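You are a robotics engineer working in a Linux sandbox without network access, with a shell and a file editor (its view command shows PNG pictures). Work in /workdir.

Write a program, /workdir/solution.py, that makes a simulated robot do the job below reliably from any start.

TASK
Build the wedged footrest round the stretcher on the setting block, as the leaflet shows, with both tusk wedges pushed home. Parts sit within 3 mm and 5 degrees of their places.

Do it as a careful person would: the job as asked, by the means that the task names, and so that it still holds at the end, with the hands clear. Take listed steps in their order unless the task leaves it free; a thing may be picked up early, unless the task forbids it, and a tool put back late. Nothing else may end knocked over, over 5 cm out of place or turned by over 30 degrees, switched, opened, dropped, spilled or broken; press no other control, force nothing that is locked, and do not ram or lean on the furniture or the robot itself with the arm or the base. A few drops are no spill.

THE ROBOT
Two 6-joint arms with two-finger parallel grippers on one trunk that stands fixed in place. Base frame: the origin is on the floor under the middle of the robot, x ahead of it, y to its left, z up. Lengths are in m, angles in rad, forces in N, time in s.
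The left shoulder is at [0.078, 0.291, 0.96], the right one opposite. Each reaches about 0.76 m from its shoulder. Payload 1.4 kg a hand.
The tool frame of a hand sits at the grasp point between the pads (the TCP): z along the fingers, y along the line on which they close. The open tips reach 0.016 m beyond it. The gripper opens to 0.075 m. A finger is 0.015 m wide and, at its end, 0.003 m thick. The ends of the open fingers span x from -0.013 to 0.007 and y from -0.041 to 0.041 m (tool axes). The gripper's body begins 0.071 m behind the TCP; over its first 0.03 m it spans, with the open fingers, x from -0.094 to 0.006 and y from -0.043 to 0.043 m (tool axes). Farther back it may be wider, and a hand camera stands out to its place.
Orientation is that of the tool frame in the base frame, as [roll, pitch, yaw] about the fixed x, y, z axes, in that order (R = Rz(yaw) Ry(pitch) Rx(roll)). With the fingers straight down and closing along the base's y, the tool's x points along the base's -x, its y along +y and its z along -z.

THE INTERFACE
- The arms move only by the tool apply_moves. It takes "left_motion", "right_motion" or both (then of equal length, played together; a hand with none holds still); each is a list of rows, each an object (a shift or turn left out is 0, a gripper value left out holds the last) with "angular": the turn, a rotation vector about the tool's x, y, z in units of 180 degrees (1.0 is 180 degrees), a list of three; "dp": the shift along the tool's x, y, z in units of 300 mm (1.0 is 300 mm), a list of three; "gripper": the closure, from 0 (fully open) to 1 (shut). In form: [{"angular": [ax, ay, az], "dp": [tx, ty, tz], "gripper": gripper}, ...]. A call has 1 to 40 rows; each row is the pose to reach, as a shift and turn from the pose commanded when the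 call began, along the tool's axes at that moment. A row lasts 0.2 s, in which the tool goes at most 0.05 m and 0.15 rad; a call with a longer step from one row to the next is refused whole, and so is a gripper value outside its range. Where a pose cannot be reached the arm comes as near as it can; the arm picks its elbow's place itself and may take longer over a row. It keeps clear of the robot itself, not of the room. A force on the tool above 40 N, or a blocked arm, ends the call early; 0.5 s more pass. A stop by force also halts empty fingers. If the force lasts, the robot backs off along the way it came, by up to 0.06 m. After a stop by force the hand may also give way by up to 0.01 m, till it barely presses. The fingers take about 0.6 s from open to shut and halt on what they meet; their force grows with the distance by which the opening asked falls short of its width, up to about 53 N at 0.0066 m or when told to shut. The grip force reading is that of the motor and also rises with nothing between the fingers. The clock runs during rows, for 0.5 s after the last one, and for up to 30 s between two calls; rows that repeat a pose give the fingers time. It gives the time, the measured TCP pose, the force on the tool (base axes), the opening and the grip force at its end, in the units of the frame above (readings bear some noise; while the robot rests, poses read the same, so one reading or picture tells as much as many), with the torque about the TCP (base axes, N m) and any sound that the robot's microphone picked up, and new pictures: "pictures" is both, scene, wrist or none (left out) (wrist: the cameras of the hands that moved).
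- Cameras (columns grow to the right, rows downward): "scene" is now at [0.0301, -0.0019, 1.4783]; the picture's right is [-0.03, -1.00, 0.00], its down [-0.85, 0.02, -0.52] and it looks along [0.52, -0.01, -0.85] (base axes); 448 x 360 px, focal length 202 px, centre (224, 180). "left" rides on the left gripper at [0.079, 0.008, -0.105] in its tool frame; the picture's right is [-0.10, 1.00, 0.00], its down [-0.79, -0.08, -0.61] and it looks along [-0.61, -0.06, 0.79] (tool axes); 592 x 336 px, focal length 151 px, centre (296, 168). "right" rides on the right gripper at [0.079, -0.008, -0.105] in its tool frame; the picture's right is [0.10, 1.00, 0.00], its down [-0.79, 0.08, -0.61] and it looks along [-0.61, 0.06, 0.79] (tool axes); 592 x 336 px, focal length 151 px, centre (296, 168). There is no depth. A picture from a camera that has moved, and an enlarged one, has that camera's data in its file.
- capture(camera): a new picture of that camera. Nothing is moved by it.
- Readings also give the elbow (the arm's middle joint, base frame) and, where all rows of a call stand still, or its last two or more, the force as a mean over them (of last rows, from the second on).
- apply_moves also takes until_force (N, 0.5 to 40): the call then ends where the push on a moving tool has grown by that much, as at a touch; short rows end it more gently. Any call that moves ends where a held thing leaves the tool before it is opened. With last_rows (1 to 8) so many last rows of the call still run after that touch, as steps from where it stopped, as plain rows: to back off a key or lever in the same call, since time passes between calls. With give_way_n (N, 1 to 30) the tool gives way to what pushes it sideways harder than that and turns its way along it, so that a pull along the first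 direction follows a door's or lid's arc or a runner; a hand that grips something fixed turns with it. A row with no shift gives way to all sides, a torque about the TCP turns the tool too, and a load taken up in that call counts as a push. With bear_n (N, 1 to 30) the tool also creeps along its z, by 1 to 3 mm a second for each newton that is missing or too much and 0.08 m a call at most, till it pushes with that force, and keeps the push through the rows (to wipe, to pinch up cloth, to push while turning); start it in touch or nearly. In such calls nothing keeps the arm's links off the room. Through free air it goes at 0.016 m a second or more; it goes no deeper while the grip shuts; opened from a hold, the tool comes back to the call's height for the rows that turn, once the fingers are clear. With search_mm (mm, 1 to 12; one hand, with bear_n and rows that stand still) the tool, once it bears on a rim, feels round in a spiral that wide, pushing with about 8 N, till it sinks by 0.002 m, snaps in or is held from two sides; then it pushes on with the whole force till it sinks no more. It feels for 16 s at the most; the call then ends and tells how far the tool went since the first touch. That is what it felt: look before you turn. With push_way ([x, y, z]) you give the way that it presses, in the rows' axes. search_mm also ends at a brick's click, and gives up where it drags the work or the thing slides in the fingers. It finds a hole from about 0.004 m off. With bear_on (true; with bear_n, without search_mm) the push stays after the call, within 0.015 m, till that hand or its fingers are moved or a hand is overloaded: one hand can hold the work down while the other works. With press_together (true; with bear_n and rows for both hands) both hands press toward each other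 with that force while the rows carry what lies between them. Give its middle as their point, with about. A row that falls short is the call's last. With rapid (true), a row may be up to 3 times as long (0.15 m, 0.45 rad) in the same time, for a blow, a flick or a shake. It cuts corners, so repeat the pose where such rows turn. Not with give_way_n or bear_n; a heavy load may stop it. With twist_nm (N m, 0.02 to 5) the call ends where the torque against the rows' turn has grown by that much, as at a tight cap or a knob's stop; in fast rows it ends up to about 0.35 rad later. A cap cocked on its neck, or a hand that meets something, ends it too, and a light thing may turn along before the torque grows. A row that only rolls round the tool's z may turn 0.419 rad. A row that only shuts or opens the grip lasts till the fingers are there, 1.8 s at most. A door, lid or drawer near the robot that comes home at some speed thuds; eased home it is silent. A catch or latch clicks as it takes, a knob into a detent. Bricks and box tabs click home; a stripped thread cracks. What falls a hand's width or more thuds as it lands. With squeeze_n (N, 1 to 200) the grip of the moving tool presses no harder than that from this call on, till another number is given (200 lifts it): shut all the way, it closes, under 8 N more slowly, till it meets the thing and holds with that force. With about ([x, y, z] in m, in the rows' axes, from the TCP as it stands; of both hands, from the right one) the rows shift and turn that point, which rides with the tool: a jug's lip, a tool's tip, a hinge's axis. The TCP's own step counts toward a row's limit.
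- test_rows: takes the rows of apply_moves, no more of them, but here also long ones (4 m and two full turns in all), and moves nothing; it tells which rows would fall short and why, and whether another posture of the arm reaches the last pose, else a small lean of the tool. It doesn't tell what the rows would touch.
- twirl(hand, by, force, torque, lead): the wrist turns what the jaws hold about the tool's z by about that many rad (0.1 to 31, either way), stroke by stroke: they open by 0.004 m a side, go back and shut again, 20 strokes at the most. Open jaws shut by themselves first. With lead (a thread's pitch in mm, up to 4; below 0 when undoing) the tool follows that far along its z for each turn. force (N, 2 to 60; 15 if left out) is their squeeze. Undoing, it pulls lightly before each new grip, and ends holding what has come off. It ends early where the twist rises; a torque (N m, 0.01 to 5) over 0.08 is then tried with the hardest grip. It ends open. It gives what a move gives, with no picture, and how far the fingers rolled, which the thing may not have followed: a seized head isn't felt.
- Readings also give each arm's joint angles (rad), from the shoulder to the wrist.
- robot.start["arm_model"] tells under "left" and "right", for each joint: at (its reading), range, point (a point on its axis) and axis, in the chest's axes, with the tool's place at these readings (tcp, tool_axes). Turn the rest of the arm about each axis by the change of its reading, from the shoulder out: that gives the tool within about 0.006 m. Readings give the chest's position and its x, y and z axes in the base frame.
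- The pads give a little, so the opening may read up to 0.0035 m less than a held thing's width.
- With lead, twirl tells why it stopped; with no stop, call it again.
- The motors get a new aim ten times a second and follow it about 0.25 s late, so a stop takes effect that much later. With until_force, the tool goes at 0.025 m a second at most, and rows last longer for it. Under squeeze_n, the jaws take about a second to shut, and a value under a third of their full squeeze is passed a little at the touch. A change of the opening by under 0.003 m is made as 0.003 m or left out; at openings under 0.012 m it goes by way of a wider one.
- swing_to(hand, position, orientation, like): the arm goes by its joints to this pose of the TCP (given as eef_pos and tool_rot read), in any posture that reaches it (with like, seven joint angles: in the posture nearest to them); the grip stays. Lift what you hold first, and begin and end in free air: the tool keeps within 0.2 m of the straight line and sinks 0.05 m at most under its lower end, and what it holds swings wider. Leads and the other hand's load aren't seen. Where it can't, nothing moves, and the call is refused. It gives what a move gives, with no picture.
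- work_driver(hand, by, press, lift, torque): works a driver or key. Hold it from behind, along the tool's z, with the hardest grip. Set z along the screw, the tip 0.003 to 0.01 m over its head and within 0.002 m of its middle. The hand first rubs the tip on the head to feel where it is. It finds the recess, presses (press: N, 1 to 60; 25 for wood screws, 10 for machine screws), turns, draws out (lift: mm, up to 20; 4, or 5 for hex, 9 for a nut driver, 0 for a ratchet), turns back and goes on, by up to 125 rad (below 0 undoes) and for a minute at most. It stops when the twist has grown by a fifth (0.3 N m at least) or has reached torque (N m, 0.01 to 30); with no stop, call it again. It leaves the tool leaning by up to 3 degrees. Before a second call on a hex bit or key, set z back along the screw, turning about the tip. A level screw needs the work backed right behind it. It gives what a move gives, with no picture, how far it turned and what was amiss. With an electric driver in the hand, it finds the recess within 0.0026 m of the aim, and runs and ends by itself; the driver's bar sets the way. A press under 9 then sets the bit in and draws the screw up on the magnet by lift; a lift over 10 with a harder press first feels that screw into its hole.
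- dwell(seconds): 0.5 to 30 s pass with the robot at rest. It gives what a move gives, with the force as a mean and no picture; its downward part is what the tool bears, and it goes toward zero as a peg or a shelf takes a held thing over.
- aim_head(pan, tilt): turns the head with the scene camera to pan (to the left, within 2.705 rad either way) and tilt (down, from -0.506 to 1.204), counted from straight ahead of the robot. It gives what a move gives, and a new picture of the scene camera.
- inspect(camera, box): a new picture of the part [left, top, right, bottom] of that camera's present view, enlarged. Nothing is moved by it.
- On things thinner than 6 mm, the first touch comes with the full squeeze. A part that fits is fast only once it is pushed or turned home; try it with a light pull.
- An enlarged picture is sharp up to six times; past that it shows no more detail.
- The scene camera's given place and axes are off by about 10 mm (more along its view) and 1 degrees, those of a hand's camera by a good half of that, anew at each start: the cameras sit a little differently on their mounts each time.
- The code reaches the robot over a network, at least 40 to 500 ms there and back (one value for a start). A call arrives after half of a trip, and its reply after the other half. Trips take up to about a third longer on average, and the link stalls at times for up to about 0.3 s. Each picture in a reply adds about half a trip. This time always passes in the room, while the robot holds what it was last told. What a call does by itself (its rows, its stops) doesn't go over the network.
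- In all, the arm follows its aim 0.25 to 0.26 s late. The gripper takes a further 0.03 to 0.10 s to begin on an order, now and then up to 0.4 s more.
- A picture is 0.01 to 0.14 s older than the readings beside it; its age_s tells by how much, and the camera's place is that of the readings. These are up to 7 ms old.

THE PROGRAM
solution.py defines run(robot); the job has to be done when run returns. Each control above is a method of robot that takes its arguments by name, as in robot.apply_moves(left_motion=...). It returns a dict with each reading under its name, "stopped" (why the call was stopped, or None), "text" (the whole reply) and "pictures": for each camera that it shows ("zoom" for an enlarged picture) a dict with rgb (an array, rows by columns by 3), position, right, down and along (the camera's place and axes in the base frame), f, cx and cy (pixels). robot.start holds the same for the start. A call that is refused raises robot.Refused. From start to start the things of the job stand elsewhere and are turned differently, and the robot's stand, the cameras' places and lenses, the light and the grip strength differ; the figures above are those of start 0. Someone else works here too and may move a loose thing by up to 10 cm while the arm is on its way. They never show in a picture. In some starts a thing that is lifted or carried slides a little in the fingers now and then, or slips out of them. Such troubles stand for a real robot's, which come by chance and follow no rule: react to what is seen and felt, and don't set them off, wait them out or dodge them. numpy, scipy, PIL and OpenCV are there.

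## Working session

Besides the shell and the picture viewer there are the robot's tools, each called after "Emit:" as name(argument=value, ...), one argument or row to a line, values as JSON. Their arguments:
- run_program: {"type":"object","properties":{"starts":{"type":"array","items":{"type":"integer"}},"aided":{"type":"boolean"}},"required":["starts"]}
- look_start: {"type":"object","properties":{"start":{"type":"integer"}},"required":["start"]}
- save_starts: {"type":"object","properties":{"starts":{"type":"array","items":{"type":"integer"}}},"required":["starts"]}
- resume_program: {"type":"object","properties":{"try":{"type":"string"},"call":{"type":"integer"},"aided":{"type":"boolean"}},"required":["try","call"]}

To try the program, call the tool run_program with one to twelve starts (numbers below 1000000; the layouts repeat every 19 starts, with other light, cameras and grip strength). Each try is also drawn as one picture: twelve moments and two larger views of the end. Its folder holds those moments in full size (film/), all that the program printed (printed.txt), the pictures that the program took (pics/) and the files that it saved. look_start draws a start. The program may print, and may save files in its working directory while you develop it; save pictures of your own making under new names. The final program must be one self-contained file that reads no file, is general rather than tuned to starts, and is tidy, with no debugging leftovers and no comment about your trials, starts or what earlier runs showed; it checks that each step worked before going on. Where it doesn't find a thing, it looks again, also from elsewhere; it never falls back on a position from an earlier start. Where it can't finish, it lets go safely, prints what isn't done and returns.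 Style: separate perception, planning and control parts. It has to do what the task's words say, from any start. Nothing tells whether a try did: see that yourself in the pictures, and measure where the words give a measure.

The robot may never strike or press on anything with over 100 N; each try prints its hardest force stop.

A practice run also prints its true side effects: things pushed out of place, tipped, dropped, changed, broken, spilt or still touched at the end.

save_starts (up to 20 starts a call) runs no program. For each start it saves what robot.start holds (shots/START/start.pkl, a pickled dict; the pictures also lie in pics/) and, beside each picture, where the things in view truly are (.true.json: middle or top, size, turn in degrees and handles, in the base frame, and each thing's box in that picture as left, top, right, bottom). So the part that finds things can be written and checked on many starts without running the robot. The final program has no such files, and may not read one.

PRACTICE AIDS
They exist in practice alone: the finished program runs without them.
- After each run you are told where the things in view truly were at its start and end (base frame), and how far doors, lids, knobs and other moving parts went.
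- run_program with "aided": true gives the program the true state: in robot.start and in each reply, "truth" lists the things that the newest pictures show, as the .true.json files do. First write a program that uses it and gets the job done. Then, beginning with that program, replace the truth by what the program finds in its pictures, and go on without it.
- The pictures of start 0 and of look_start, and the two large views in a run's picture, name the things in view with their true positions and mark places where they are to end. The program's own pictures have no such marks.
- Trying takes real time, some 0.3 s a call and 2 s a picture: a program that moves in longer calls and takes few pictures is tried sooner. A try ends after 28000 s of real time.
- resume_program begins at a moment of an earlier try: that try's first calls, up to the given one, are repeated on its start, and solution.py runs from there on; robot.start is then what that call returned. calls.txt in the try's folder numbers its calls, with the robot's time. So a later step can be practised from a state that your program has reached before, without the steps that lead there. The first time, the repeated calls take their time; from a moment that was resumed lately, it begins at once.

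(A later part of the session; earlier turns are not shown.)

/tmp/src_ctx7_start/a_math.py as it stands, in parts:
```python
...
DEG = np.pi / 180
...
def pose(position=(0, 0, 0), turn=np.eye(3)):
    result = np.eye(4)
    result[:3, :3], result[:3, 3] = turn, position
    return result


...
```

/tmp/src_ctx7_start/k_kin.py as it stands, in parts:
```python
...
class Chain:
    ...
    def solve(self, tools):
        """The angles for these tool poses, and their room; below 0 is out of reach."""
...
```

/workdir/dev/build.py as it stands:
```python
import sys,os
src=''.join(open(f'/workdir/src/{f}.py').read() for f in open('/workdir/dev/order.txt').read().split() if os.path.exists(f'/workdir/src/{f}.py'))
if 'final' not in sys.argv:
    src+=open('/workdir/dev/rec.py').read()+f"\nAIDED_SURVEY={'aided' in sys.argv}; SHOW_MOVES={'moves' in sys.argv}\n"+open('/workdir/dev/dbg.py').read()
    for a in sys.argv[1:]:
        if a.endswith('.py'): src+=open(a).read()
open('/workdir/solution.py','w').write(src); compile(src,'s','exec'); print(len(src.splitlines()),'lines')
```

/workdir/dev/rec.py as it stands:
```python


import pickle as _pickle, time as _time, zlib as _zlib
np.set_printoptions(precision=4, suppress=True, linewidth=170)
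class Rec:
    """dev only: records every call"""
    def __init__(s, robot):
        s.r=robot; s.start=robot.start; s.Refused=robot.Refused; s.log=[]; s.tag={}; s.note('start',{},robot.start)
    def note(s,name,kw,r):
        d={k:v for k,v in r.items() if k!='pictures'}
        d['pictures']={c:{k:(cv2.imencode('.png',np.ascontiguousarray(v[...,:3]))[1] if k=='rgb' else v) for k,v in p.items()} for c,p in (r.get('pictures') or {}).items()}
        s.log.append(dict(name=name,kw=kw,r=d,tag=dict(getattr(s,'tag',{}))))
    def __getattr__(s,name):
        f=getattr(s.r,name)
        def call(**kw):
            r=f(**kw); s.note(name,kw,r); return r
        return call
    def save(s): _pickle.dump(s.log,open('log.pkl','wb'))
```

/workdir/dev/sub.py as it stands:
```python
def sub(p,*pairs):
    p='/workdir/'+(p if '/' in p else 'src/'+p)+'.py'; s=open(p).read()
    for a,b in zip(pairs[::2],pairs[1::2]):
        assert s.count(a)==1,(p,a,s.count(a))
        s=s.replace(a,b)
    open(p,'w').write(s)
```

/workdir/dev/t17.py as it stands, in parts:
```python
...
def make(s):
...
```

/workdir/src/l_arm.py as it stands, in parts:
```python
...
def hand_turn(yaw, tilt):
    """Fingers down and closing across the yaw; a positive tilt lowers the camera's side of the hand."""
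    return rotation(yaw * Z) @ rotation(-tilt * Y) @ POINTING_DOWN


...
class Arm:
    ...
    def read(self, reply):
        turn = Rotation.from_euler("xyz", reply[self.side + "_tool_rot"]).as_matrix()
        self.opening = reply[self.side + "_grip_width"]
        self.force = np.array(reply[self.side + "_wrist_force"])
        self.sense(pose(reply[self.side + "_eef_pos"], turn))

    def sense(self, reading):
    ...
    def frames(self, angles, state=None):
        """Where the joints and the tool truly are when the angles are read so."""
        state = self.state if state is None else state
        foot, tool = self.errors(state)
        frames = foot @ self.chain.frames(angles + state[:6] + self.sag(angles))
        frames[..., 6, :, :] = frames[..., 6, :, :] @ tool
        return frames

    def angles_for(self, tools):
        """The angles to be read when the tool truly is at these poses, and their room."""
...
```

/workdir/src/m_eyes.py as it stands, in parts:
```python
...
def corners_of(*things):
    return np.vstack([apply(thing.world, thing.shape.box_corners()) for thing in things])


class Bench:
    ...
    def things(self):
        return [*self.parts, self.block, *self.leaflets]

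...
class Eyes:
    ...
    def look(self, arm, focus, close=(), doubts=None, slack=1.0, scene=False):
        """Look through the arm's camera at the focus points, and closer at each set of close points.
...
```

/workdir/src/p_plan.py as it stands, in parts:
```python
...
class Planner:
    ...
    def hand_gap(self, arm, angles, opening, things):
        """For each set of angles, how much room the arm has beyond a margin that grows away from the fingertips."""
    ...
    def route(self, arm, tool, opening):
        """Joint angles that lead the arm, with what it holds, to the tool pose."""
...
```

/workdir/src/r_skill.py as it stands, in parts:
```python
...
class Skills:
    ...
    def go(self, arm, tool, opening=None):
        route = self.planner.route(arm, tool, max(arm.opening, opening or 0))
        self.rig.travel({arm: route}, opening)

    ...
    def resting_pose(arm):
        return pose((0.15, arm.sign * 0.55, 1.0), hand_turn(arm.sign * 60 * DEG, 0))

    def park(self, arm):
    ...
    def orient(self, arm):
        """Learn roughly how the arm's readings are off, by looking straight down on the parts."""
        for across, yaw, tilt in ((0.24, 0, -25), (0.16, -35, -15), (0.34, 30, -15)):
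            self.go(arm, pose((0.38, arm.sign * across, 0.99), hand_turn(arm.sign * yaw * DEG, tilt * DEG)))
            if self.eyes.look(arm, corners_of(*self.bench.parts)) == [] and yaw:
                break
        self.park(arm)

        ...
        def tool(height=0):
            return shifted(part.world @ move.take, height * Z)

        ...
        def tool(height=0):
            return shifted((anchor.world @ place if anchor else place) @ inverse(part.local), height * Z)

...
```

Emit:
run_program(
  starts=[77,79,81,83,92,93,94,82,85,88],
  aided=true,
)

```text
start 77: the program ran to its end; ended at 10 s after 15 calls; force stops 0; side effects: none; picture: runs/020_start77/film.png
truly, at the start (base frame, m): leg board middle [0.429, 0.239, 0.8], turned -106.0 degrees; tusk wedge middle [0.338, 0.046, 0.777], turned -95.0 degrees; notched rail middle [0.359, -0.359, 0.756], turned 162.0 degrees; tread board middle [0.41, 0.338, 0.749], turned -3.0 degrees; leg board middle [0.473, -0.19, 0.8], turned -69.0 degrees; tusk wedge middle [0.32, -0.177, 0.777], turned -95.0 degrees; notched rail middle [0.344, -0.264, 0.756], turned 8.0 degrees; tread board middle [0.375, 0.437, 0.749], turned 8.0 degrees; walnut peg middle [0.335, 0.003, 0.766], turned -95.0 degrees; walnut peg middle [0.331, -0.041, 0.766], turned -95.0 degrees; walnut peg middle [0.327, -0.085, 0.766], turned -95.0 degrees; walnut peg middle [0.324, -0.128, 0.766], turned -95.0 degrees; peg holder middle [0.329, -0.063, 0.749], turned -95.0 degrees; tenoned stretcher middle [0.451, 0.05, 0.799], turned -90.0 degrees
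truly, at the end (base frame, m): leg board middle [0.429, 0.239, 0.8], turned -106.0 degrees; tusk wedge middle [0.338, 0.046, 0.777], turned -95.0 degrees; notched rail middle [0.359, -0.359, 0.756], turned 162.0 degrees; tread board middle [0.41, 0.338, 0.749], turned -3.0 degrees; leg board middle [0.473, -0.19, 0.8], turned -69.0 degrees; tusk wedge middle [0.32, -0.177, 0.777], turned -95.0 degrees; notched rail middle [0.344, -0.264, 0.756], turned 8.0 degrees; tread board middle [0.375, 0.437, 0.749], turned 8.0 degrees; walnut peg middle [0.335, 0.003, 0.766], turned -95.0 degrees; walnut peg middle [0.331, -0.041, 0.766], turned -95.0 degrees; walnut peg middle [0.327, -0.085, 0.766], turned -95.0 degrees; walnut peg middle [0.324, -0.128, 0.766], turned -95.0 degrees; star knob middle [0.346, -0.51, 0.752], turned 90.0 degrees; seat slat middle [0.399, -0.583, 0.75], turned 1.0 degrees; seat slat middle [0.396, -0.654, 0.75], turned 0.0 degrees; star knob middle [0.426, -0.51, 0.752], turned 90.0 degrees

start 79: the program ran to its end; ended at 17 s after 15 calls; force stops 0; side effects: none; picture: runs/020_start79/film.png
truly, at the start (base frame, m): leg board middle [0.567, 0.029, 0.8], turned -94.0 degrees; tusk wedge middle [0.391, 0.024, 0.777], turned -82.0 degrees; notched rail middle [0.389, -0.435, 0.756], turned 59.0 degrees; tread board middle [0.481, 0.113, 0.749], turned -5.0 degrees; leg board middle [0.563, -0.381, 0.8], turned -80.0 degrees; tusk wedge middle [0.424, -0.198, 0.777], turned -82.0 degrees; notched rail middle [0.609, -0.158, 0.756], turned 101.0 degrees; tread board middle [0.5, 0.25, 0.749], turned 6.0 degrees; walnut peg middle [0.397, -0.019, 0.766], turned -82.0 degrees; walnut peg middle [0.404, -0.062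, 0.766], turned -82.0 degrees; walnut peg middle [0.41, -0.106, 0.766], turned -82.0 degrees; walnut peg middle [0.416, -0.149, 0.766], turned -82.0 degrees; peg holder middle [0.407, -0.084, 0.749], turned -82.0 degrees; tenoned stretcher middle [0.551, -0.15, 0.799], turned -90.0 degrees
truly, at the end (base frame, m): leg board middle [0.567, 0.029, 0.8], turned -94.0 degrees; tusk wedge middle [0.391, 0.024, 0.777], turned -82.0 degrees; notched rail middle [0.389, -0.435, 0.756], turned 59.0 degrees; tread board middle [0.481, 0.113, 0.749], turned -5.0 degrees; leg board middle [0.563, -0.381, 0.8], turned -80.0 degrees; tusk wedge middle [0.424, -0.198, 0.777], turned -82.0 degrees; notched rail middle [0.609, -0.158, 0.756], turned 101.0 degrees; tread board middle [0.5, 0.25, 0.749], turned 6.0 degrees; walnut peg middle [0.397, -0.019, 0.766], turned -82.0 degrees; walnut peg middle [0.41, -0.106, 0.766], turned -82.0 degrees; walnut peg middle [0.416, -0.149, 0.766], turned -82.0 degrees; star knob middle [0.446, -0.71, 0.752], turned 90.0 degrees

start 81: the program ran to its end; ended at 8 s after 15 calls; force stops 0; side effects: none; picture: runs/020_start81/film.png
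truly, at the start (base frame, m): leg board middle [0.419, 0.233, 0.8], turned -88.0 degrees; tusk wedge middle [0.262, 0.087, 0.777], turned -77.0 degrees; notched rail middle [0.373, -0.253, 0.756], turned 11.0 degrees; tread board middle [0.49, 0.319, 0.749], turned -5.0 degrees; leg board middle [0.427, -0.135, 0.8], turned -79.0 degrees; tusk wedge middle [0.313, -0.131, 0.777], turned -77.0 degrees; notched rail middle [0.397, -0.389, 0.756], turned -169.0 degrees; tread board middle [0.525, 0.436, 0.749], turned 9.0 degrees; walnut peg middle [0.272, 0.045, 0.766], turned -77.0 degrees; walnut peg middle [0.282, 0.002, 0.766], turned -77.0 degrees; walnut peg middle [0.292, -0.041, 0.766], turned -77.0 degrees; walnut peg middle [0.302, -0.083, 0.766], turned -77.0 degrees; peg holder middle [0.287, -0.019, 0.749], turned -77.0 degrees; tenoned stretcher middle [0.451, 0.05, 0.799], turned -90.0 degrees
truly, at the end (base frame, m): leg board middle [0.419, 0.233, 0.8], turned -88.0 degrees; tusk wedge middle [0.262, 0.087, 0.777], turned -77.0 degrees; notched rail middle [0.373, -0.253, 0.756], turned 11.0 degrees; tread board middle [0.49, 0.319, 0.749], turned -5.0 degrees; leg board middle [0.427, -0.135, 0.8], turned -79.0 degrees; tusk wedge middle [0.313, -0.131, 0.777], turned -77.0 degrees; notched rail middle [0.397, -0.389, 0.756], turned -169.0 degrees; tread board middle [0.525, 0.436, 0.749], turned 9.0 degrees; walnut peg middle [0.272, 0.045, 0.766], turned -77.0 degrees; walnut peg middle [0.282, 0.002, 0.766], turned -77.0 degrees; walnut peg middle [0.292, -0.041, 0.766], turned -77.0 degrees; walnut peg middle [0.302, -0.083, 0.766], turned -77.0 degrees; star knob middle [0.346, -0.51, 0.752], turned 90.0 degrees; seat slat middle [0.399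, -0.583, 0.75], turned 1.0 degrees; seat slat middle [0.396, -0.654, 0.75], turned 0.0 degrees; star knob middle [0.426, -0.51, 0.752], turned 90.0 degrees

start 83: the program ran to its end; ended at 8 s after 15 calls; force stops 0; side effects: none; picture: runs/020_start83/film.png
truly, at the start (base frame, m): leg board middle [0.452, 0.23, 0.8], turned -98.0 degrees; tusk wedge middle [0.382, -0.003, 0.777], turned -101.0 degrees; notched rail middle [0.446, -0.275, 0.756], turned 0.0 degrees; tread board middle [0.415, 0.344, 0.749], turned 20.0 degrees; leg board middle [0.555, -0.211, 0.8], turned -98.0 degrees; tusk wedge middle [0.339, -0.223, 0.777], turned -101.0 degrees; notched rail middle [0.519, -0.409, 0.756], turned 47.0 degrees; tread board middle [0.528, 0.113, 0.749], turned 5.0 degrees; walnut peg middle [0.374, -0.046, 0.766], turned -101.0 degrees; walnut peg middle [0.365, -0.089, 0.766], turned -101.0 degrees; walnut peg middle [0.357, -0.132, 0.766], turned -101.0 degrees; walnut peg middle [0.348, -0.175, 0.766], turned -101.0 degrees; peg holder middle [0.361, -0.11, 0.749], turned -101.0 degrees; tenoned stretcher middle [0.501, 0.0, 0.799], turned -90.0 degrees
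truly, at the end (base frame, m): leg board middle [0.452, 0.23, 0.8], turned -98.0 degrees; tusk wedge middle [0.382, -0.003, 0.777], turned -101.0 degrees; notched rail middle [0.446, -0.275, 0.756], turned 0.0 degrees; tread board middle [0.415, 0.344, 0.749], turned 20.0 degrees; leg board middle [0.555, -0.211, 0.8], turned -98.0 degrees; tusk wedge middle [0.339, -0.223, 0.777], turned -101.0 degrees; notched rail middle [0.519, -0.409, 0.756], turned 47.0 degrees; tread board middle [0.528, 0.113, 0.749], turned 5.0 degrees; walnut peg middle [0.374, -0.046, 0.766], turned -101.0 degrees; walnut peg middle [0.365, -0.089, 0.766], turned -101.0 degrees; walnut peg middle [0.357, -0.132, 0.766], turned -101.0 degrees; walnut peg middle [0.348, -0.175, 0.766], turned -101.0 degrees; star knob middle [0.396, -0.56, 0.752], turned 90.0 degrees; seat slat middle [0.449, -0.633, 0.75], turned 1.0 degrees; star knob middle [0.476, -0.56, 0.752], turned 90.0 degrees; seat slat middle [0.446, -0.704, 0.75], turned 0.0 degrees

start 92: the program ran to its end; ended at 8 s after 15 calls; force stops 0; side effects: none; picture: runs/020_start92/film.png
truly, at the start (base frame, m): leg board middle [0.453, 0.077, 0.8], turned -96.0 degrees; tusk wedge middle [0.322, 0.099, 0.777], turned -85.0 degrees; notched rail middle [0.474, -0.415, 0.756], turned -2.0 degrees; tread board middle [0.377, 0.181, 0.749], turned -2.0 degrees; leg board middle [0.338, -0.304, 0.8], turned -73.0 degrees; tusk wedge middle [0.341, -0.124, 0.777], turned -85.0 degrees; notched rail middle [0.406, -0.225, 0.756], turned 12.0 degrees; tread board middle [0.378, 0.268, 0.749], turned -2.0 degrees; walnut peg middle [0.326, 0.056, 0.766], turned -85.0 degrees; walnut peg middle [0.329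, 0.013, 0.766], turned -85.0 degrees; walnut peg middle [0.333, -0.031, 0.766], turned -85.0 degrees; walnut peg middle [0.337, -0.075, 0.766], turned -85.0 degrees; tenoned stretcher middle [0.451, -0.1, 0.799], turned -90.0 degrees; peg holder middle [0.331, -0.009, 0.749], turned -85.0 degrees
truly, at the end (base frame, m): leg board middle [0.453, 0.077, 0.8], turned -96.0 degrees; tusk wedge middle [0.322, 0.099, 0.777], turned -85.0 degrees; notched rail middle [0.474, -0.415, 0.756], turned -2.0 degrees; tread board middle [0.377, 0.181, 0.749], turned -2.0 degrees; leg board middle [0.338, -0.304, 0.8], turned -73.0 degrees; tusk wedge middle [0.341, -0.124, 0.777], turned -85.0 degrees; notched rail middle [0.406, -0.225, 0.756], turned 12.0 degrees; tread board middle [0.378, 0.268, 0.749], turned -2.0 degrees; walnut peg middle [0.326, 0.056, 0.766], turned -85.0 degrees; walnut peg middle [0.329, 0.013, 0.766], turned -85.0 degrees; walnut peg middle [0.333, -0.031, 0.766], turned -85.0 degrees; walnut peg middle [0.337, -0.075, 0.766], turned -85.0 degrees; star knob middle [0.346, -0.66, 0.752], turned 90.0 degrees; star knob middle [0.426, -0.66, 0.752], turned 90.0 degrees; seat slat middle [0.399, -0.733, 0.75], turned 1.0 degrees; seat slat middle [0.396, -0.804, 0.75], turned 0.0 degrees

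start 93: the program ran to its end; ended at 12 s after 15 calls; force stops 0; side effects: none; picture: runs/020_start93/film.png
truly, at the start (base frame, m): leg board middle [0.553, 0.275, 0.8], turned -85.0 degrees; tusk wedge middle [0.361, 0.276, 0.777], turned -94.0 degrees; notched rail middle [0.536, -0.221, 0.756], turned 180.0 degrees; tread board middle [0.532, 0.389, 0.749], turned 15.0 degrees; leg board middle [0.618, -0.077, 0.8], turned -98.0 degrees; tusk wedge middle [0.347, 0.052, 0.777], turned -94.0 degrees; notched rail middle [0.5, -0.364, 0.756], turned 11.0 degrees; tread board middle [0.505, 0.529, 0.749], turned -5.0 degrees; walnut peg middle [0.359, 0.232, 0.766], turned -94.0 degrees; walnut peg middle [0.356, 0.189, 0.766], turned -94.0 degrees; walnut peg middle [0.353, 0.145, 0.766], turned -94.0 degrees; walnut peg middle [0.35, 0.101, 0.766], turned -94.0 degrees; peg holder middle [0.354, 0.167, 0.749], turned -94.0 degrees; tenoned stretcher middle [0.551, 0.1, 0.799], turned -90.0 degrees
truly, at the end (base frame, m): leg board middle [0.553, 0.275, 0.8], turned -85.0 degrees; tusk wedge middle [0.361, 0.276, 0.777], turned -94.0 degrees; notched rail middle [0.536, -0.221, 0.756], turned 180.0 degrees; tread board middle [0.532, 0.389, 0.749], turned 15.0 degrees; leg board middle [0.618, -0.077, 0.8], turned -98.0 degrees; tusk wedge middle [0.347, 0.052, 0.777], turned -94.0 degrees; notched rail middle [0.5, -0.364, 0.756], turned 11.0 degrees; tread board middle [0.505, 0.529, 0.749], turned -5.0 degrees; walnut peg middle [0.359, 0.232, 0.766], turned -94.0 degrees; walnut peg middle [0.356, 0.189, 0.766], turned -94.0 degrees; walnut peg middle [0.353, 0.145, 0.766], turned -94.0 degrees; walnut peg middle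 [0.35, 0.101, 0.766], turned -94.0 degrees; star knob middle [0.446, -0.46, 0.752], turned 90.0 degrees; seat slat middle [0.496, -0.604, 0.75], turned 0.0 degrees; seat slat middle [0.499, -0.533, 0.75], turned 1.0 degrees

start 94: the program ran to its end; ended at 10 s after 15 calls; force stops 0; side effects: none; picture: runs/020_start94/film.png
truly, at the start (base frame, m): leg board middle [0.513, 0.176, 0.8], turned -95.0 degrees; tusk wedge middle [0.216, -0.008, 0.777], turned -87.0 degrees; notched rail middle [0.381, -0.307, 0.756], turned 6.0 degrees; tread board middle [0.398, 0.266, 0.749], turned 3.0 degrees; leg board middle [0.466, -0.206, 0.8], turned -54.0 degrees; tusk wedge middle [0.227, -0.232, 0.777], turned -87.0 degrees; notched rail middle [0.329, -0.365, 0.756], turned 176.0 degrees; tread board middle [0.322, 0.363, 0.749], turned 175.0 degrees; walnut peg middle [0.218, -0.051, 0.766], turned -87.0 degrees; walnut peg middle [0.22, -0.095, 0.766], turned -87.0 degrees; walnut peg middle [0.222, -0.139, 0.766], turned -87.0 degrees; walnut peg middle [0.225, -0.183, 0.766], turned -87.0 degrees; tenoned stretcher middle [0.401, 0.0, 0.799], turned -90.0 degrees; peg holder middle [0.221, -0.117, 0.749], turned -87.0 degrees; leaflet middle [0.646, -0.217, 0.873], turned -89.0 degrees
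truly, at the end (base frame, m): leg board middle [0.513, 0.176, 0.8], turned -95.0 degrees; tusk wedge middle [0.216, -0.008, 0.777], turned -87.0 degrees; notched rail middle [0.381, -0.307, 0.756], turned 6.0 degrees; tread board middle [0.398, 0.266, 0.749], turned 3.0 degrees; leg board middle [0.466, -0.206, 0.8], turned -54.0 degrees; tusk wedge middle [0.227, -0.232, 0.777], turned -87.0 degrees; notched rail middle [0.329, -0.365, 0.756], turned 176.0 degrees; tread board middle [0.322, 0.363, 0.749], turned 175.0 degrees; walnut peg middle [0.218, -0.051, 0.766], turned -87.0 degrees; walnut peg middle [0.22, -0.095, 0.766], turned -87.0 degrees; walnut peg middle [0.222, -0.139, 0.766], turned -87.0 degrees; walnut peg middle [0.225, -0.183, 0.766], turned -87.0 degrees; star knob middle [0.296, -0.56, 0.752], turned 90.0 degrees; seat slat middle [0.349, -0.633, 0.75], turned 1.0 degrees; star knob middle [0.376, -0.56, 0.752], turned 90.0 degrees; seat slat middle [0.346, -0.704, 0.75], turned 0.0 degrees

start 82: the program ran to its end; ended at 15 s after 15 calls; force stops 0; side effects: none; picture: runs/020_start82/film.png
truly, at the start (base frame, m): leg board middle [0.387, 0.146, 0.8], turned -89.0 degrees; tusk wedge middle [0.333, 0.079, 0.777], turned -122.0 degrees; notched rail middle [0.402, -0.345, 0.756], turned 17.0 degrees; tread board middle [0.338, 0.206, 0.749], turned 2.0 degrees; leg board middle [0.406, -0.252, 0.8], turned -87.0 degrees; tusk wedge middle [0.215, -0.111, 0.777], turned -122.0 degrees; notched rail middle [0.413, -0.469, 0.756], turned -177.0 degrees; tread board middle [0.347, 0.351, 0.749], turned 7.0 degrees; walnut peg middle [0.31, 0.043, 0.766], turned -122.0 degrees; walnut peg middle [0.287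, 0.005, 0.766], turned -122.0 degrees; walnut peg middle [0.263, -0.032, 0.766], turned -122.0 degrees; walnut peg middle [0.24, -0.069, 0.766], turned -122.0 degrees; tenoned stretcher middle [0.401, -0.05, 0.799], turned -90.0 degrees; peg holder middle [0.275, -0.013, 0.749], turned -122.0 degrees; leaflet middle [0.661, -0.052, 0.873], turned -75.0 degrees
truly, at the end (base frame, m): leg board middle [0.387, 0.146, 0.8], turned -89.0 degrees; tusk wedge middle [0.333, 0.079, 0.777], turned -122.0 degrees; notched rail middle [0.402, -0.345, 0.756], turned 17.0 degrees; tread board middle [0.338, 0.206, 0.749], turned 2.0 degrees; leg board middle [0.406, -0.252, 0.8], turned -87.0 degrees; tusk wedge middle [0.215, -0.111, 0.777], turned -122.0 degrees; notched rail middle [0.413, -0.469, 0.756], turned -177.0 degrees; tread board middle [0.347, 0.351, 0.749], turned 7.0 degrees; walnut peg middle [0.31, 0.043, 0.766], turned -122.0 degrees; walnut peg middle [0.287, 0.005, 0.766], turned -122.0 degrees; walnut peg middle [0.263, -0.032, 0.766], turned -122.0 degrees; walnut peg middle [0.24, -0.069, 0.766], turned -122.0 degrees; star knob middle [0.296, -0.61, 0.752], turned 90.0 degrees; star knob middle [0.376, -0.61, 0.752], turned 90.0 degrees; seat slat middle [0.349, -0.683, 0.75], turned 1.0 degrees; seat slat middle [0.346, -0.754, 0.75], turned 0.0 degrees

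start 85: the program ran to its end; ended at 9 s after 15 calls; force stops 0; side effects: none; picture: runs/020_start85/film.png
truly, at the start (base frame, m): leg board middle [0.534, 0.11, 0.8], turned -105.0 degrees; tusk wedge middle [0.262, 0.001, 0.777], turned -64.0 degrees; notched rail middle [0.379, -0.371, 0.756], turned -12.0 degrees; tread board middle [0.402, 0.19, 0.749], turned 0.0 degrees; leg board middle [0.497, -0.28, 0.8], turned -98.0 degrees; tusk wedge middle [0.362, -0.2, 0.777], turned -64.0 degrees; notched rail middle [0.423, -0.528, 0.756], turned 21.0 degrees; tread board middle [0.475, 0.292, 0.749], turned -11.0 degrees; walnut peg middle [0.281, -0.038, 0.766], turned -64.0 degrees; walnut peg middle [0.301, -0.077, 0.766], turned -64.0 degrees; walnut peg middle [0.32, -0.117, 0.766], turned -64.0 degrees; walnut peg middle [0.34, -0.156, 0.766], turned -64.0 degrees; peg holder middle [0.311, -0.097, 0.749], turned -64.0 degrees; tenoned stretcher middle [0.451, -0.1, 0.799], turned -90.0 degrees
truly, at the end (base frame, m): leg board middle [0.534, 0.11, 0.8], turned -105.0 degrees; tusk wedge middle [0.262, 0.001, 0.777], turned -64.0 degrees; notched rail middle [0.379, -0.371, 0.756], turned -12.0 degrees; tread board middle [0.402, 0.19, 0.749], turned 0.0 degrees; leg board middle [0.497, -0.28, 0.8], turned -98.0 degrees; tusk wedge middle [0.362, -0.2, 0.777], turned -64.0 degrees; notched rail middle [0.423, -0.528, 0.756], turned 21.0 degrees; tread board middle [0.475, 0.292, 0.749], turned -11.0 degrees; walnut peg middle [0.281, -0.038, 0.766], turned -64.0 degrees; walnut peg middle [0.301, -0.077, 0.766], turned -64.0 degrees; walnut peg middle [0.32, -0.117, 0.766], turned -64.0 degrees; walnut peg middle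 [0.34, -0.156, 0.766], turned -64.0 degrees; star knob middle [0.346, -0.66, 0.752], turned 90.0 degrees; star knob middle [0.426, -0.66, 0.752], turned 90.0 degrees; seat slat middle [0.399, -0.733, 0.75], turned 1.0 degrees; seat slat middle [0.396, -0.804, 0.75], turned 0.0 degrees

start 88: the program ran to its end; ended at 9 s after 15 calls; force stops 0; side effects: none; picture: runs/020_start88/film.png
truly, at the start (base frame, m): leg board middle [0.654, 0.176, 0.8], turned -86.0 degrees; tusk wedge middle [0.389, 0.174, 0.777], turned -93.0 degrees; notched rail middle [0.465, -0.028, 0.756], turned -91.0 degrees; tread board middle [0.491, 0.293, 0.749], turned 0.0 degrees; leg board middle [0.555, -0.235, 0.8], turned -52.0 degrees; tusk wedge middle [0.377, -0.049, 0.777], turned -93.0 degrees; notched rail middle [0.479, -0.382, 0.756], turned -153.0 degrees; tread board middle [0.563, 0.37, 0.749], turned 0.0 degrees; walnut peg middle [0.387, 0.131, 0.766], turned -93.0 degrees; walnut peg middle [0.385, 0.087, 0.766], turned -93.0 degrees; walnut peg middle [0.382, 0.043, 0.766], turned -93.0 degrees; walnut peg middle [0.38, -0.001, 0.766], turned -93.0 degrees; peg holder middle [0.383, 0.065, 0.749], turned -93.0 degrees; tenoned stretcher middle [0.551, 0.0, 0.799], turned -90.0 degrees
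truly, at the end (base frame, m): leg board middle [0.654, 0.176, 0.8], turned -86.0 degrees; tusk wedge middle [0.389, 0.174, 0.777], turned -93.0 degrees; notched rail middle [0.465, -0.028, 0.756], turned -91.0 degrees; tread board middle [0.491, 0.293, 0.749], turned 0.0 degrees; leg board middle [0.555, -0.235, 0.8], turned -52.0 degrees; tusk wedge middle [0.377, -0.049, 0.777], turned -93.0 degrees; notched rail middle [0.479, -0.382, 0.756], turned -153.0 degrees; tread board middle [0.563, 0.37, 0.749], turned 0.0 degrees; walnut peg middle [0.387, 0.131, 0.766], turned -93.0 degrees; walnut peg middle [0.385, 0.087, 0.766], turned -93.0 degrees; walnut peg middle [0.382, 0.043, 0.766], turned -93.0 degrees; walnut peg middle [0.38, -0.001, 0.766], turned -93.0 degrees; star knob middle [0.446, -0.56, 0.752], turned 90.0 degrees; seat slat middle [0.499, -0.633, 0.75], turned 1.0 degrees
```

```bash
cd /workdir; tail -n 12 runs/020_start77/dbg.txt
```

```text
mount left [-1.9 -5.5  2.7 -0.5 -0.2  0.3]
mount right [11.5  0.9 -1.8  0.1 -0.2  0. ]
Not done: the left arm does not reach that far
END 15 69
```

```bash
cd /workdir; cat > /tmp/v.py <<'E'
exec(open('/workdir/dev/t17.py').read().split("if __name__")[0])
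J=make(0); a=J.rig.arms[0]
for x in (0.3,0.34,0.38):
  for z in (0.93,0.96,0.99):
    print(x,z,[ (t,round(float(a.angles_for(pose((x,0.24,z),hand_turn(0,t*DEG)))[1]),2)) for t in (-30,-25,-20,-15,-10,0)])
print(a.chain.ranges/DEG)
E
python3 /tmp/v.py
```

```text
0.3 0.93 [(-30, -0.04), (-25, 0.04), (-20, 0.11), (-15, 0.18), (-10, 0.26), (0, 0.41)]
0.3 0.96 [(-30, -0.15), (-25, -0.08), (-20, -0.0), (-15, 0.07), (-10, 0.14), (0, 0.29)]
0.3 0.99 [(-30, -0.26), (-25, -0.19), (-20, -0.12), (-15, -0.05), (-10, 0.02), (0, 0.17)]
0.34 0.93 [(-30, -0.14), (-25, -0.05), (-20, 0.04), (-15, 0.12), (-10, 0.21), (0, 0.39)]
0.34 0.96 [(-30, -0.24), (-25, -0.16), (-20, -0.07), (-15, 0.01), (-10, 0.1), (0, 0.27)]
0.34 0.99 [(-30, -0.36), (-25, -0.28), (-20, -0.19), (-15, -0.11), (-10, -0.02), (0, 0.15)]
0.38 0.93 [(-30, -0.28), (-25, -0.17), (-20, -0.07), (-15, 0.04), (-10, 0.14), (0, 0.34)]
0.38 0.96 [(-30, -0.4), (-25, -0.29), (-20, -0.18), (-15, -0.08), (-10, 0.03), (0, 0.23)]
0.38 0.99 [(-30, -0.55), (-25, -0.43), (-20, -0.31), (-15, -0.2), (-10, -0.1), (0, 0.11)]
[[-173.0052  147.995 ]
 [ -87.9835  118.0166]
 [ -11.7967  161.2033]
 [ -74.2275  101.7726]
 [ -88.0055   87.9945]
 [-117.9973  118.0029]]
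```

```bash
cd /workdir; python3 - <<'E'
exec(open('dev/sub.py').read())
sub('r_skill','''        for across, yaw, tilt in ((0.24, 0, -25), (0.16, -35, -15), (0.34, 30, -15)):
            self.go(arm, pose((0.38, arm.sign * across, 0.99), hand_turn(arm.sign * yaw * DEG, tilt * DEG)))
            if self.eyes.look(arm, corners_of(*self.bench.parts)) == [] and yaw:
                break
''','''        for across, yaw, tilt in ((0.28, -70, -15), (0.2, 0, 0)):
            self.go(arm, pose((0.33, arm.sign * across, 0.95), hand_turn(arm.sign * yaw * DEG, tilt * DEG)))
            self.eyes.look(arm, corners_of(*self.bench.parts))
''')
E
python3 dev/build.py moves; cat > /tmp/v.py <<'E'
exec(open('/workdir/dev/t17.py').read().split("if __name__")[0])
for s in range(19):
  J=make(s); out=[]
  for arm in J.rig.arms: arm.sense(arm.chain.tool(arm.angles_for(J.skills.resting_pose(arm))[0]))
  for arm in J.rig.arms:
    for t in [pose((0.33, arm.sign * across, 0.95), hand_turn(arm.sign * yaw * DEG, tilt * DEG)) for across, yaw, tilt in ((0.28, -70, -15), (0.2, 0, 0))]+[J.skills.resting_pose(arm)]:
        r=J.planner.route(arm,t,0.075); arm.sense(arm.chain.tool(r[-1])); out.append((len(r),round(float(arm.angles_for(t)[1]),2),round(J.planner.hand_gap(arm,r[-1][None],0.075,J.bench.things())[0]*1e3)))
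  if s<4: print(s,out)
E
python3 /tmp/v.py
```

```text
2248 lines
0 [(1, 0.21, 28), (1, 0.31, 28), (1, 0.12, 28), (1, 0.21, 28), (1, 0.31, 28), (1, 0.12, 28)]
1 [(1, 0.21, 28), (1, 0.31, 28), (1, 0.12, 28), (1, 0.21, 28), (1, 0.31, 28), (1, 0.12, 28)]
2 [(1, 0.21, 28), (1, 0.31, 28), (1, 0.12, 28), (1, 0.21, 28), (1, 0.31, 28), (1, 0.12, 28)]
3 [(1, 0.21, 28), (1, 0.31, 28), (1, 0.12, 28), (1, 0.21, 28), (1, 0.31, 28), (1, 0.12, 28)]
```

```bash
cd /workdir; python3 - <<'E'
exec(open('dev/sub.py').read())
sub('r_skill','''        return pose((0.15, arm.sign * 0.55, 1.0), hand_turn(arm.sign * 60 * DEG, 0))
''','''        reading = pose((0.15, arm.sign * 0.55, 1.0), hand_turn(arm.sign * 60 * DEG, 0))
        return arm.frames(arm.chain.solve(reading)[0])[6]
''')
E
python3 dev/build.py moves; python3 /tmp/v.py | head -1
```

```text
2249 lines
0 [(1, 0.21, 28), (1, 0.31, 28), (1, 0.13, 28), (1, 0.21, 28), (1, 0.31, 28), (1, 0.13, 28)]
```

Emit:
run_program(
  starts=[77,94],
  aided=true,
)

```text
start 77: the program ran to its end; ended at 768 s after 479 calls; force stops 0; side effects: none; picture: runs/021_start77/film.png
truly, at the start (base frame, m): leg board middle [0.429, 0.239, 0.8], turned -106.0 degrees; tusk wedge middle [0.338, 0.046, 0.777], turned -95.0 degrees; notched rail middle [0.359, -0.359, 0.756], turned 162.0 degrees; tread board middle [0.41, 0.338, 0.749], turned -3.0 degrees; leg board middle [0.473, -0.19, 0.8], turned -69.0 degrees; tusk wedge middle [0.32, -0.177, 0.777], turned -95.0 degrees; notched rail middle [0.344, -0.264, 0.756], turned 8.0 degrees; tread board middle [0.375, 0.437, 0.749], turned 8.0 degrees; walnut peg middle [0.335, 0.003, 0.766], turned -95.0 degrees; walnut peg middle [0.331, -0.041, 0.766], turned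 -95.0 degrees; walnut peg middle [0.327, -0.085, 0.766], turned -95.0 degrees; walnut peg middle [0.324, -0.128, 0.766], turned -95.0 degrees; peg holder middle [0.329, -0.063, 0.749], turned -95.0 degrees; tenoned stretcher middle [0.451, 0.05, 0.799], turned -90.0 degrees
truly, at the end (base frame, m): leg board middle [0.451, 0.149, 0.8], turned -90.0 degrees; tusk wedge middle [0.451, -0.069, 0.805], turned -90.0 degrees; notched rail middle [0.503, 0.05, 0.844], turned -90.0 degrees; tread board middle [0.416, 0.05, 0.869], turned -90.0 degrees; leg board middle [0.451, -0.051, 0.8], turned -90.0 degrees; tusk wedge middle [0.451, 0.167, 0.805], turned 90.0 degrees; notched rail middle [0.399, 0.049, 0.844], turned 90.0 degrees; tread board middle [0.486, 0.05, 0.869], turned -90.0 degrees; walnut peg middle [0.486, -0.05, 0.858], turned 169.0 degrees; walnut peg middle [0.416, 0.149, 0.858], turned -88.0 degrees; walnut peg middle [0.485, 0.149, 0.858], turned -34.0 degrees; walnut peg middle [0.416, -0.051, 0.858], turned 179.0 degrees; star knob middle [0.346, -0.51, 0.752], turned 90.0 degrees; seat slat middle [0.399, -0.583, 0.75], turned 1.0 degrees; seat slat middle [0.396, -0.654, 0.75], turned 0.0 degrees; star knob middle [0.426, -0.51, 0.752], turned 90.0 degrees

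start 94: the program ran to its end; ended at 784 s after 471 calls; force stops 0; side effects: none; picture: runs/021_start94/film.png
truly, at the start (base frame, m): leg board middle [0.513, 0.176, 0.8], turned -95.0 degrees; tusk wedge middle [0.216, -0.008, 0.777], turned -87.0 degrees; notched rail middle [0.381, -0.307, 0.756], turned 6.0 degrees; tread board middle [0.398, 0.266, 0.749], turned 3.0 degrees; leg board middle [0.466, -0.206, 0.8], turned -54.0 degrees; tusk wedge middle [0.227, -0.232, 0.777], turned -87.0 degrees; notched rail middle [0.329, -0.365, 0.756], turned 176.0 degrees; tread board middle [0.322, 0.363, 0.749], turned 175.0 degrees; walnut peg middle [0.218, -0.051, 0.766], turned -87.0 degrees; walnut peg middle [0.22, -0.095, 0.766], turned -87.0 degrees; walnut peg middle [0.222, -0.139, 0.766], turned -87.0 degrees; walnut peg middle [0.225, -0.183, 0.766], turned -87.0 degrees; tenoned stretcher middle [0.401, 0.0, 0.799], turned -90.0 degrees; peg holder middle [0.221, -0.117, 0.749], turned -87.0 degrees; leaflet middle [0.646, -0.217, 0.873], turned -89.0 degrees
truly, at the end (base frame, m): leg board middle [0.401, 0.101, 0.8], turned -90.0 degrees; tusk wedge middle [0.402, 0.119, 0.805], turned 90.0 degrees; notched rail middle [0.453, 0.001, 0.844], turned 90.0 degrees; tread board middle [0.366, 0.002, 0.869], turned -90.0 degrees; leg board middle [0.4, -0.099, 0.8], turned -90.0 degrees; tusk wedge middle [0.401, -0.117, 0.805], turned -90.0 degrees; notched rail middle [0.349, 0.001, 0.844], turned -90.0 degrees; tread board middle [0.436, 0.0, 0.869], turned 90.0 degrees; walnut peg middle [0.366, 0.101, 0.858], turned -105.0 degrees; walnut peg middle [0.436, -0.1, 0.858], turned -103.0 degrees; walnut peg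 middle [0.436, 0.1, 0.858], turned -58.0 degrees; walnut peg middle [0.365, -0.099, 0.858], turned -15.0 degrees; star knob middle [0.296, -0.56, 0.752], turned 90.0 degrees; seat slat middle [0.349, -0.633, 0.75], turned 1.0 degrees; star knob middle [0.376, -0.56, 0.752], turned 90.0 degrees; seat slat middle [0.346, -0.704, 0.75], turned 0.0 degrees
```

```bash
cd /workdir; cat > dev/sm.sh <<'E'
for d in runs/$1_start*; do echo "$d: $(grep -c FITTED $d/dbg.txt) fitted, $(tail -n1 $d/dbg.txt)"; grep -E 'Trouble|Error|LOST|Not done|>> (shift|press)' $d/dbg.txt | cut -c1-200; done
E
bash dev/sm.sh 021; sed -n 1,8p runs/021_start77/dbg.txt | cut -c1-250; grep -A28 -m1 'plan wedge' runs/021_start94/dbg.txt | cut -c1-200
```

```text
runs/021_start77: 11 fitted, END 479 927
[144] >> shift wedge 
runs/021_start94: 11 fitted, END 471 922
[252] look r hand[0. 0. 0. 0. 0. 0.] peg:0.36/355 leg:1.00/27 leg:1.00/4 tre:1.00/15 peg:0.19/13 peg:0.21/13 peg:1.00/2 |  LOST ['peg holder'] (3.8s)
Trouble: the peg holder is not where it was
[337] look r hand[-0.3  0.2 -0.3 -0.   0.   0.1] peg:0.39/346 leg:1.00/26 peg:1.00/12 peg:1.00/50 |  LOST ['peg holder'] (3.1s)
Trouble: the peg holder is not where it was
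mount left [-1.9 -5.5  2.7 -0.5 -0.2  0.3]
mount right [11.5  0.9 -1.8  0.1 -0.2  0. ]
[17] look l hand[ 3.4  2.3  6.9  0.5 -0.2  0.8] str:0.91/30 peg:0.87/14 leg:1.00/40 tre:1.00/106 tre:1.00/67 |   (1.1s)
[19] look l hand[-1.1 -3.4 -1.4  0.7  0.3 -0.3] str:0.98/73 peg:0.80/81 leg:0.92/92 rai:0.81/56 tre:1.00/101 leg:0.91/104 rai:1.00/73 tre:0.94/65 wed:0.95/14 wed:1.00/22 |   (0.9s)
[22] look r hand[-1.2 -6.   2.6  0.1  1.1  3. ] peg:0.94/27 rai:1.00/51 leg:1.00/8 rai:0.97/65 |   (1.3s)
[24] look r hand[ 4.4 -1.2  3.1  0.4  1.3  0.8] str:0.94/60 peg:1.00/71 leg:0.98/107 rai:1.00/73 tre:1.00/34 leg:0.93/81 rai:0.95/77 tre:0.97/51 wed:0.95/13 |   (0.9s)
[25] plan leg [439. 236. 800.] ('left', array([ 0.,  1., 46.]), 'tilt', 10, 'yaw', -16, 0, 'lean', 0, 1, 'drop', 0) (0.0s)
[27] look l hand[-0.6  0.1  1.3 -0.1  0.2  0.2] str:1.00/182 peg:1.00/53 leg:0.99/176 tre:1.00/83 leg:0.97/27 tre:0.95/133 wed:1.00/17 |   (0.9s)
[104] plan wedge [ 216. -239.  777.] ('right', array([11., -0., 30.]), 'tilt', 41, 'yaw', 92, 89, 'lean', 0, 1, 'drop', 0) (0.5s)
[107] look r hand[-1.1  0.7  0.5  0.2 -0.1  0.1] str:0.92/69 peg:1.00/111 leg:0.93/37 tre:1.00/27 leg:0.97/194 tre:0.98/33 peg:1.00/9 peg:1.00/9 peg:1.00/12 peg:0.89/11 wed:0.90/15 wed:0.98/35 |   (0.
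[108]   move r err[-0.2  0.5  0.7  0.1 -0.1 -0.2] lag[ 0.1 -0.3 -0.4 -0.1  0.1  0.1]
[110] look r hand[-1.   0.5 -0.1  0.1 -0.  -0. ] str:0.92/49 peg:1.00/260 leg:0.97/47 tre:0.77/21 leg:1.00/143 tre:0.81/36 peg:1.00/14 peg:0.95/25 peg:1.00/24 peg:1.00/20 wed:1.00/20 wed:0.98/124 |   
[111]   move r err[-0.4  0.3  0.8  0.2  0.2  0. ] lag[ 0.4 -0.5 -0.9 -0.2 -0.1  0.1]
[112]   move r err[ 0.3 -0.8 -0.9 -0.3 -0.1  0.2] lag[ 0.2 -0.  -0.4 -0.  -0.   0. ]
[113] opening 0 [0.011]
[114]   move r err[-1.3  0.8 -0.8  0.  -0.   0.1] lag[ 0.8 -0.5  0.5 -0.   0.  -0. ]
[115]   move r err[ 0.   0.3 -0.3  0.   0.1  0. ] lag[ 0.8 -0.6  0.7 -0.  -0.1 -0.1]
[116] look r hand[ 0.3  0.   0.4  0.1 -0.1  0.1] str:0.97/36 peg:1.00/46 leg:0.94/133 tre:1.00/42 leg:0.96/168 tre:0.88/49 peg:1.00/7 peg:1.00/6 peg:1.00/17 peg:1.00/14 wed:1.00/12 wed:0.98/51 |   (1.
[119] look r hand[ 0.4 -0.9 -0.9 -0.1  0.1 -0.1] str:0.97/190 peg:1.00/178 leg:0.93/127 tre:0.91/55 leg:0.97/539 tre:1.00/78 peg:1.00/24 peg:0.95/17 peg:1.00/6 wed:0.98/66 wed:1.00/76 |   (1.8s)
[120]   move r err[-0.4  0.8  3.5  0.2 -0.4 -0.1] lag[ 0.2 -0.5 -2.1 -0.1  0.2  0.1]
[120] >> sink right  33 
[121]   move r err[-0.2 -0.2 -0.6 -0.1  0.2  0.1] lag[ 0.4 -0.4 -1.8 -0.1  0.1  0. ]
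[124] look r hand[ 0.1 -0.2 -1.1 -0.1  0.  -0. ] str:0.97/363 peg:1.00/135 leg:0.97/278 tre:0.93/43 leg:0.96/805 tre:1.00/19 peg:1.00/12 peg:1.00/15 wed:0.97/79 wed:0.99/98 |   (2.5s)
[125]   move r err[-0.4 -0.  -1.  -0.1  0.3 -0.3] lag[ 0.5 -0.4 -1.8 -0.1  0.   0.1]
[126]   move r err[ 0.4 -0.1  2.8  0.3 -0.   0.2] lag[ 0.4 -0.3 -1.8 -0.2  0.   0. ]
[126] >> drive right   
[127]   move r err[ 0.8 -0.6 -1.7  0.1  0.2  0. ] lag[ 0.1 -0.1 -1.8 -0.2 -0.   0. ]
[130] look r hand[-0.4  0.5 -0.1 -0.1  0.1  0. ] str:0.90/395 peg:1.00/82 leg:1.00/203 leg:0.98/645 peg:1.00/14 peg:1.00/7 wed:0.96/37 wed:0.98/54 |   (2.7s)
[131]   move r err[ 0.5 -0.3  0.5 -0.   0.   0. ] lag[0. 0. 0. 0. 0. 0.]
[132] opening 0.019 [0.019]
[133]   move r err[-0.8 -0.3 -3.3 -0.1  0.4 -0.1] lag[ 0.5  0.2  2.   0.  -0.2  0. ]
[134]   move r err[ 0.3  0.  -1.  -0.1  0.2  0. ] lag[ 0.3  0.2  2.6  0.1 -0.4  0. ]
[137] look r hand[ 0.   0.2 -0.7  0.   0.1  0.1] str:0.93/423 peg:0.98/116 leg:0.97/267 tre:0.91/22 leg:0.99/693 tre:1.00/30 peg:1.00/12 peg:0.94/14 wed:1.00/28 wed:0.98/88 | wed[ 0.3  0.2 -1.4  0.1  
[137] FITTED wedge 1 0 [ 0.3  0.2 -1.4] 0.4 285s [[216, -8, 777, -87.0, 0], [401, -117, 805, -90.0, 0]]
[137] plan wedge [209. -16. 777.] ('left', array([ 4.,  0., 32.]), 'tilt', 0, 'yaw', -88, 89, 'lean', 0, 1, 'drop', 0) (0.0s)
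[140] look l hand[ 0.9 -1.3 -0.3  0.3 -0.3  0. ] str:1.00/60 peg:1.00/87 rai:1.00/7 leg:0.98/146 rai:1.00/57 peg:1.00/8 peg:1.00/7 peg:1.00/7 peg:1.00/8 wed:1.00/21 |   (1.0s)
[141]   move l err[ 0.1 -0.5  3.3 -0.2  0.2  0.2] lag[-0.1  0.3 -2.   0.1 -0.1 -0.1]
```

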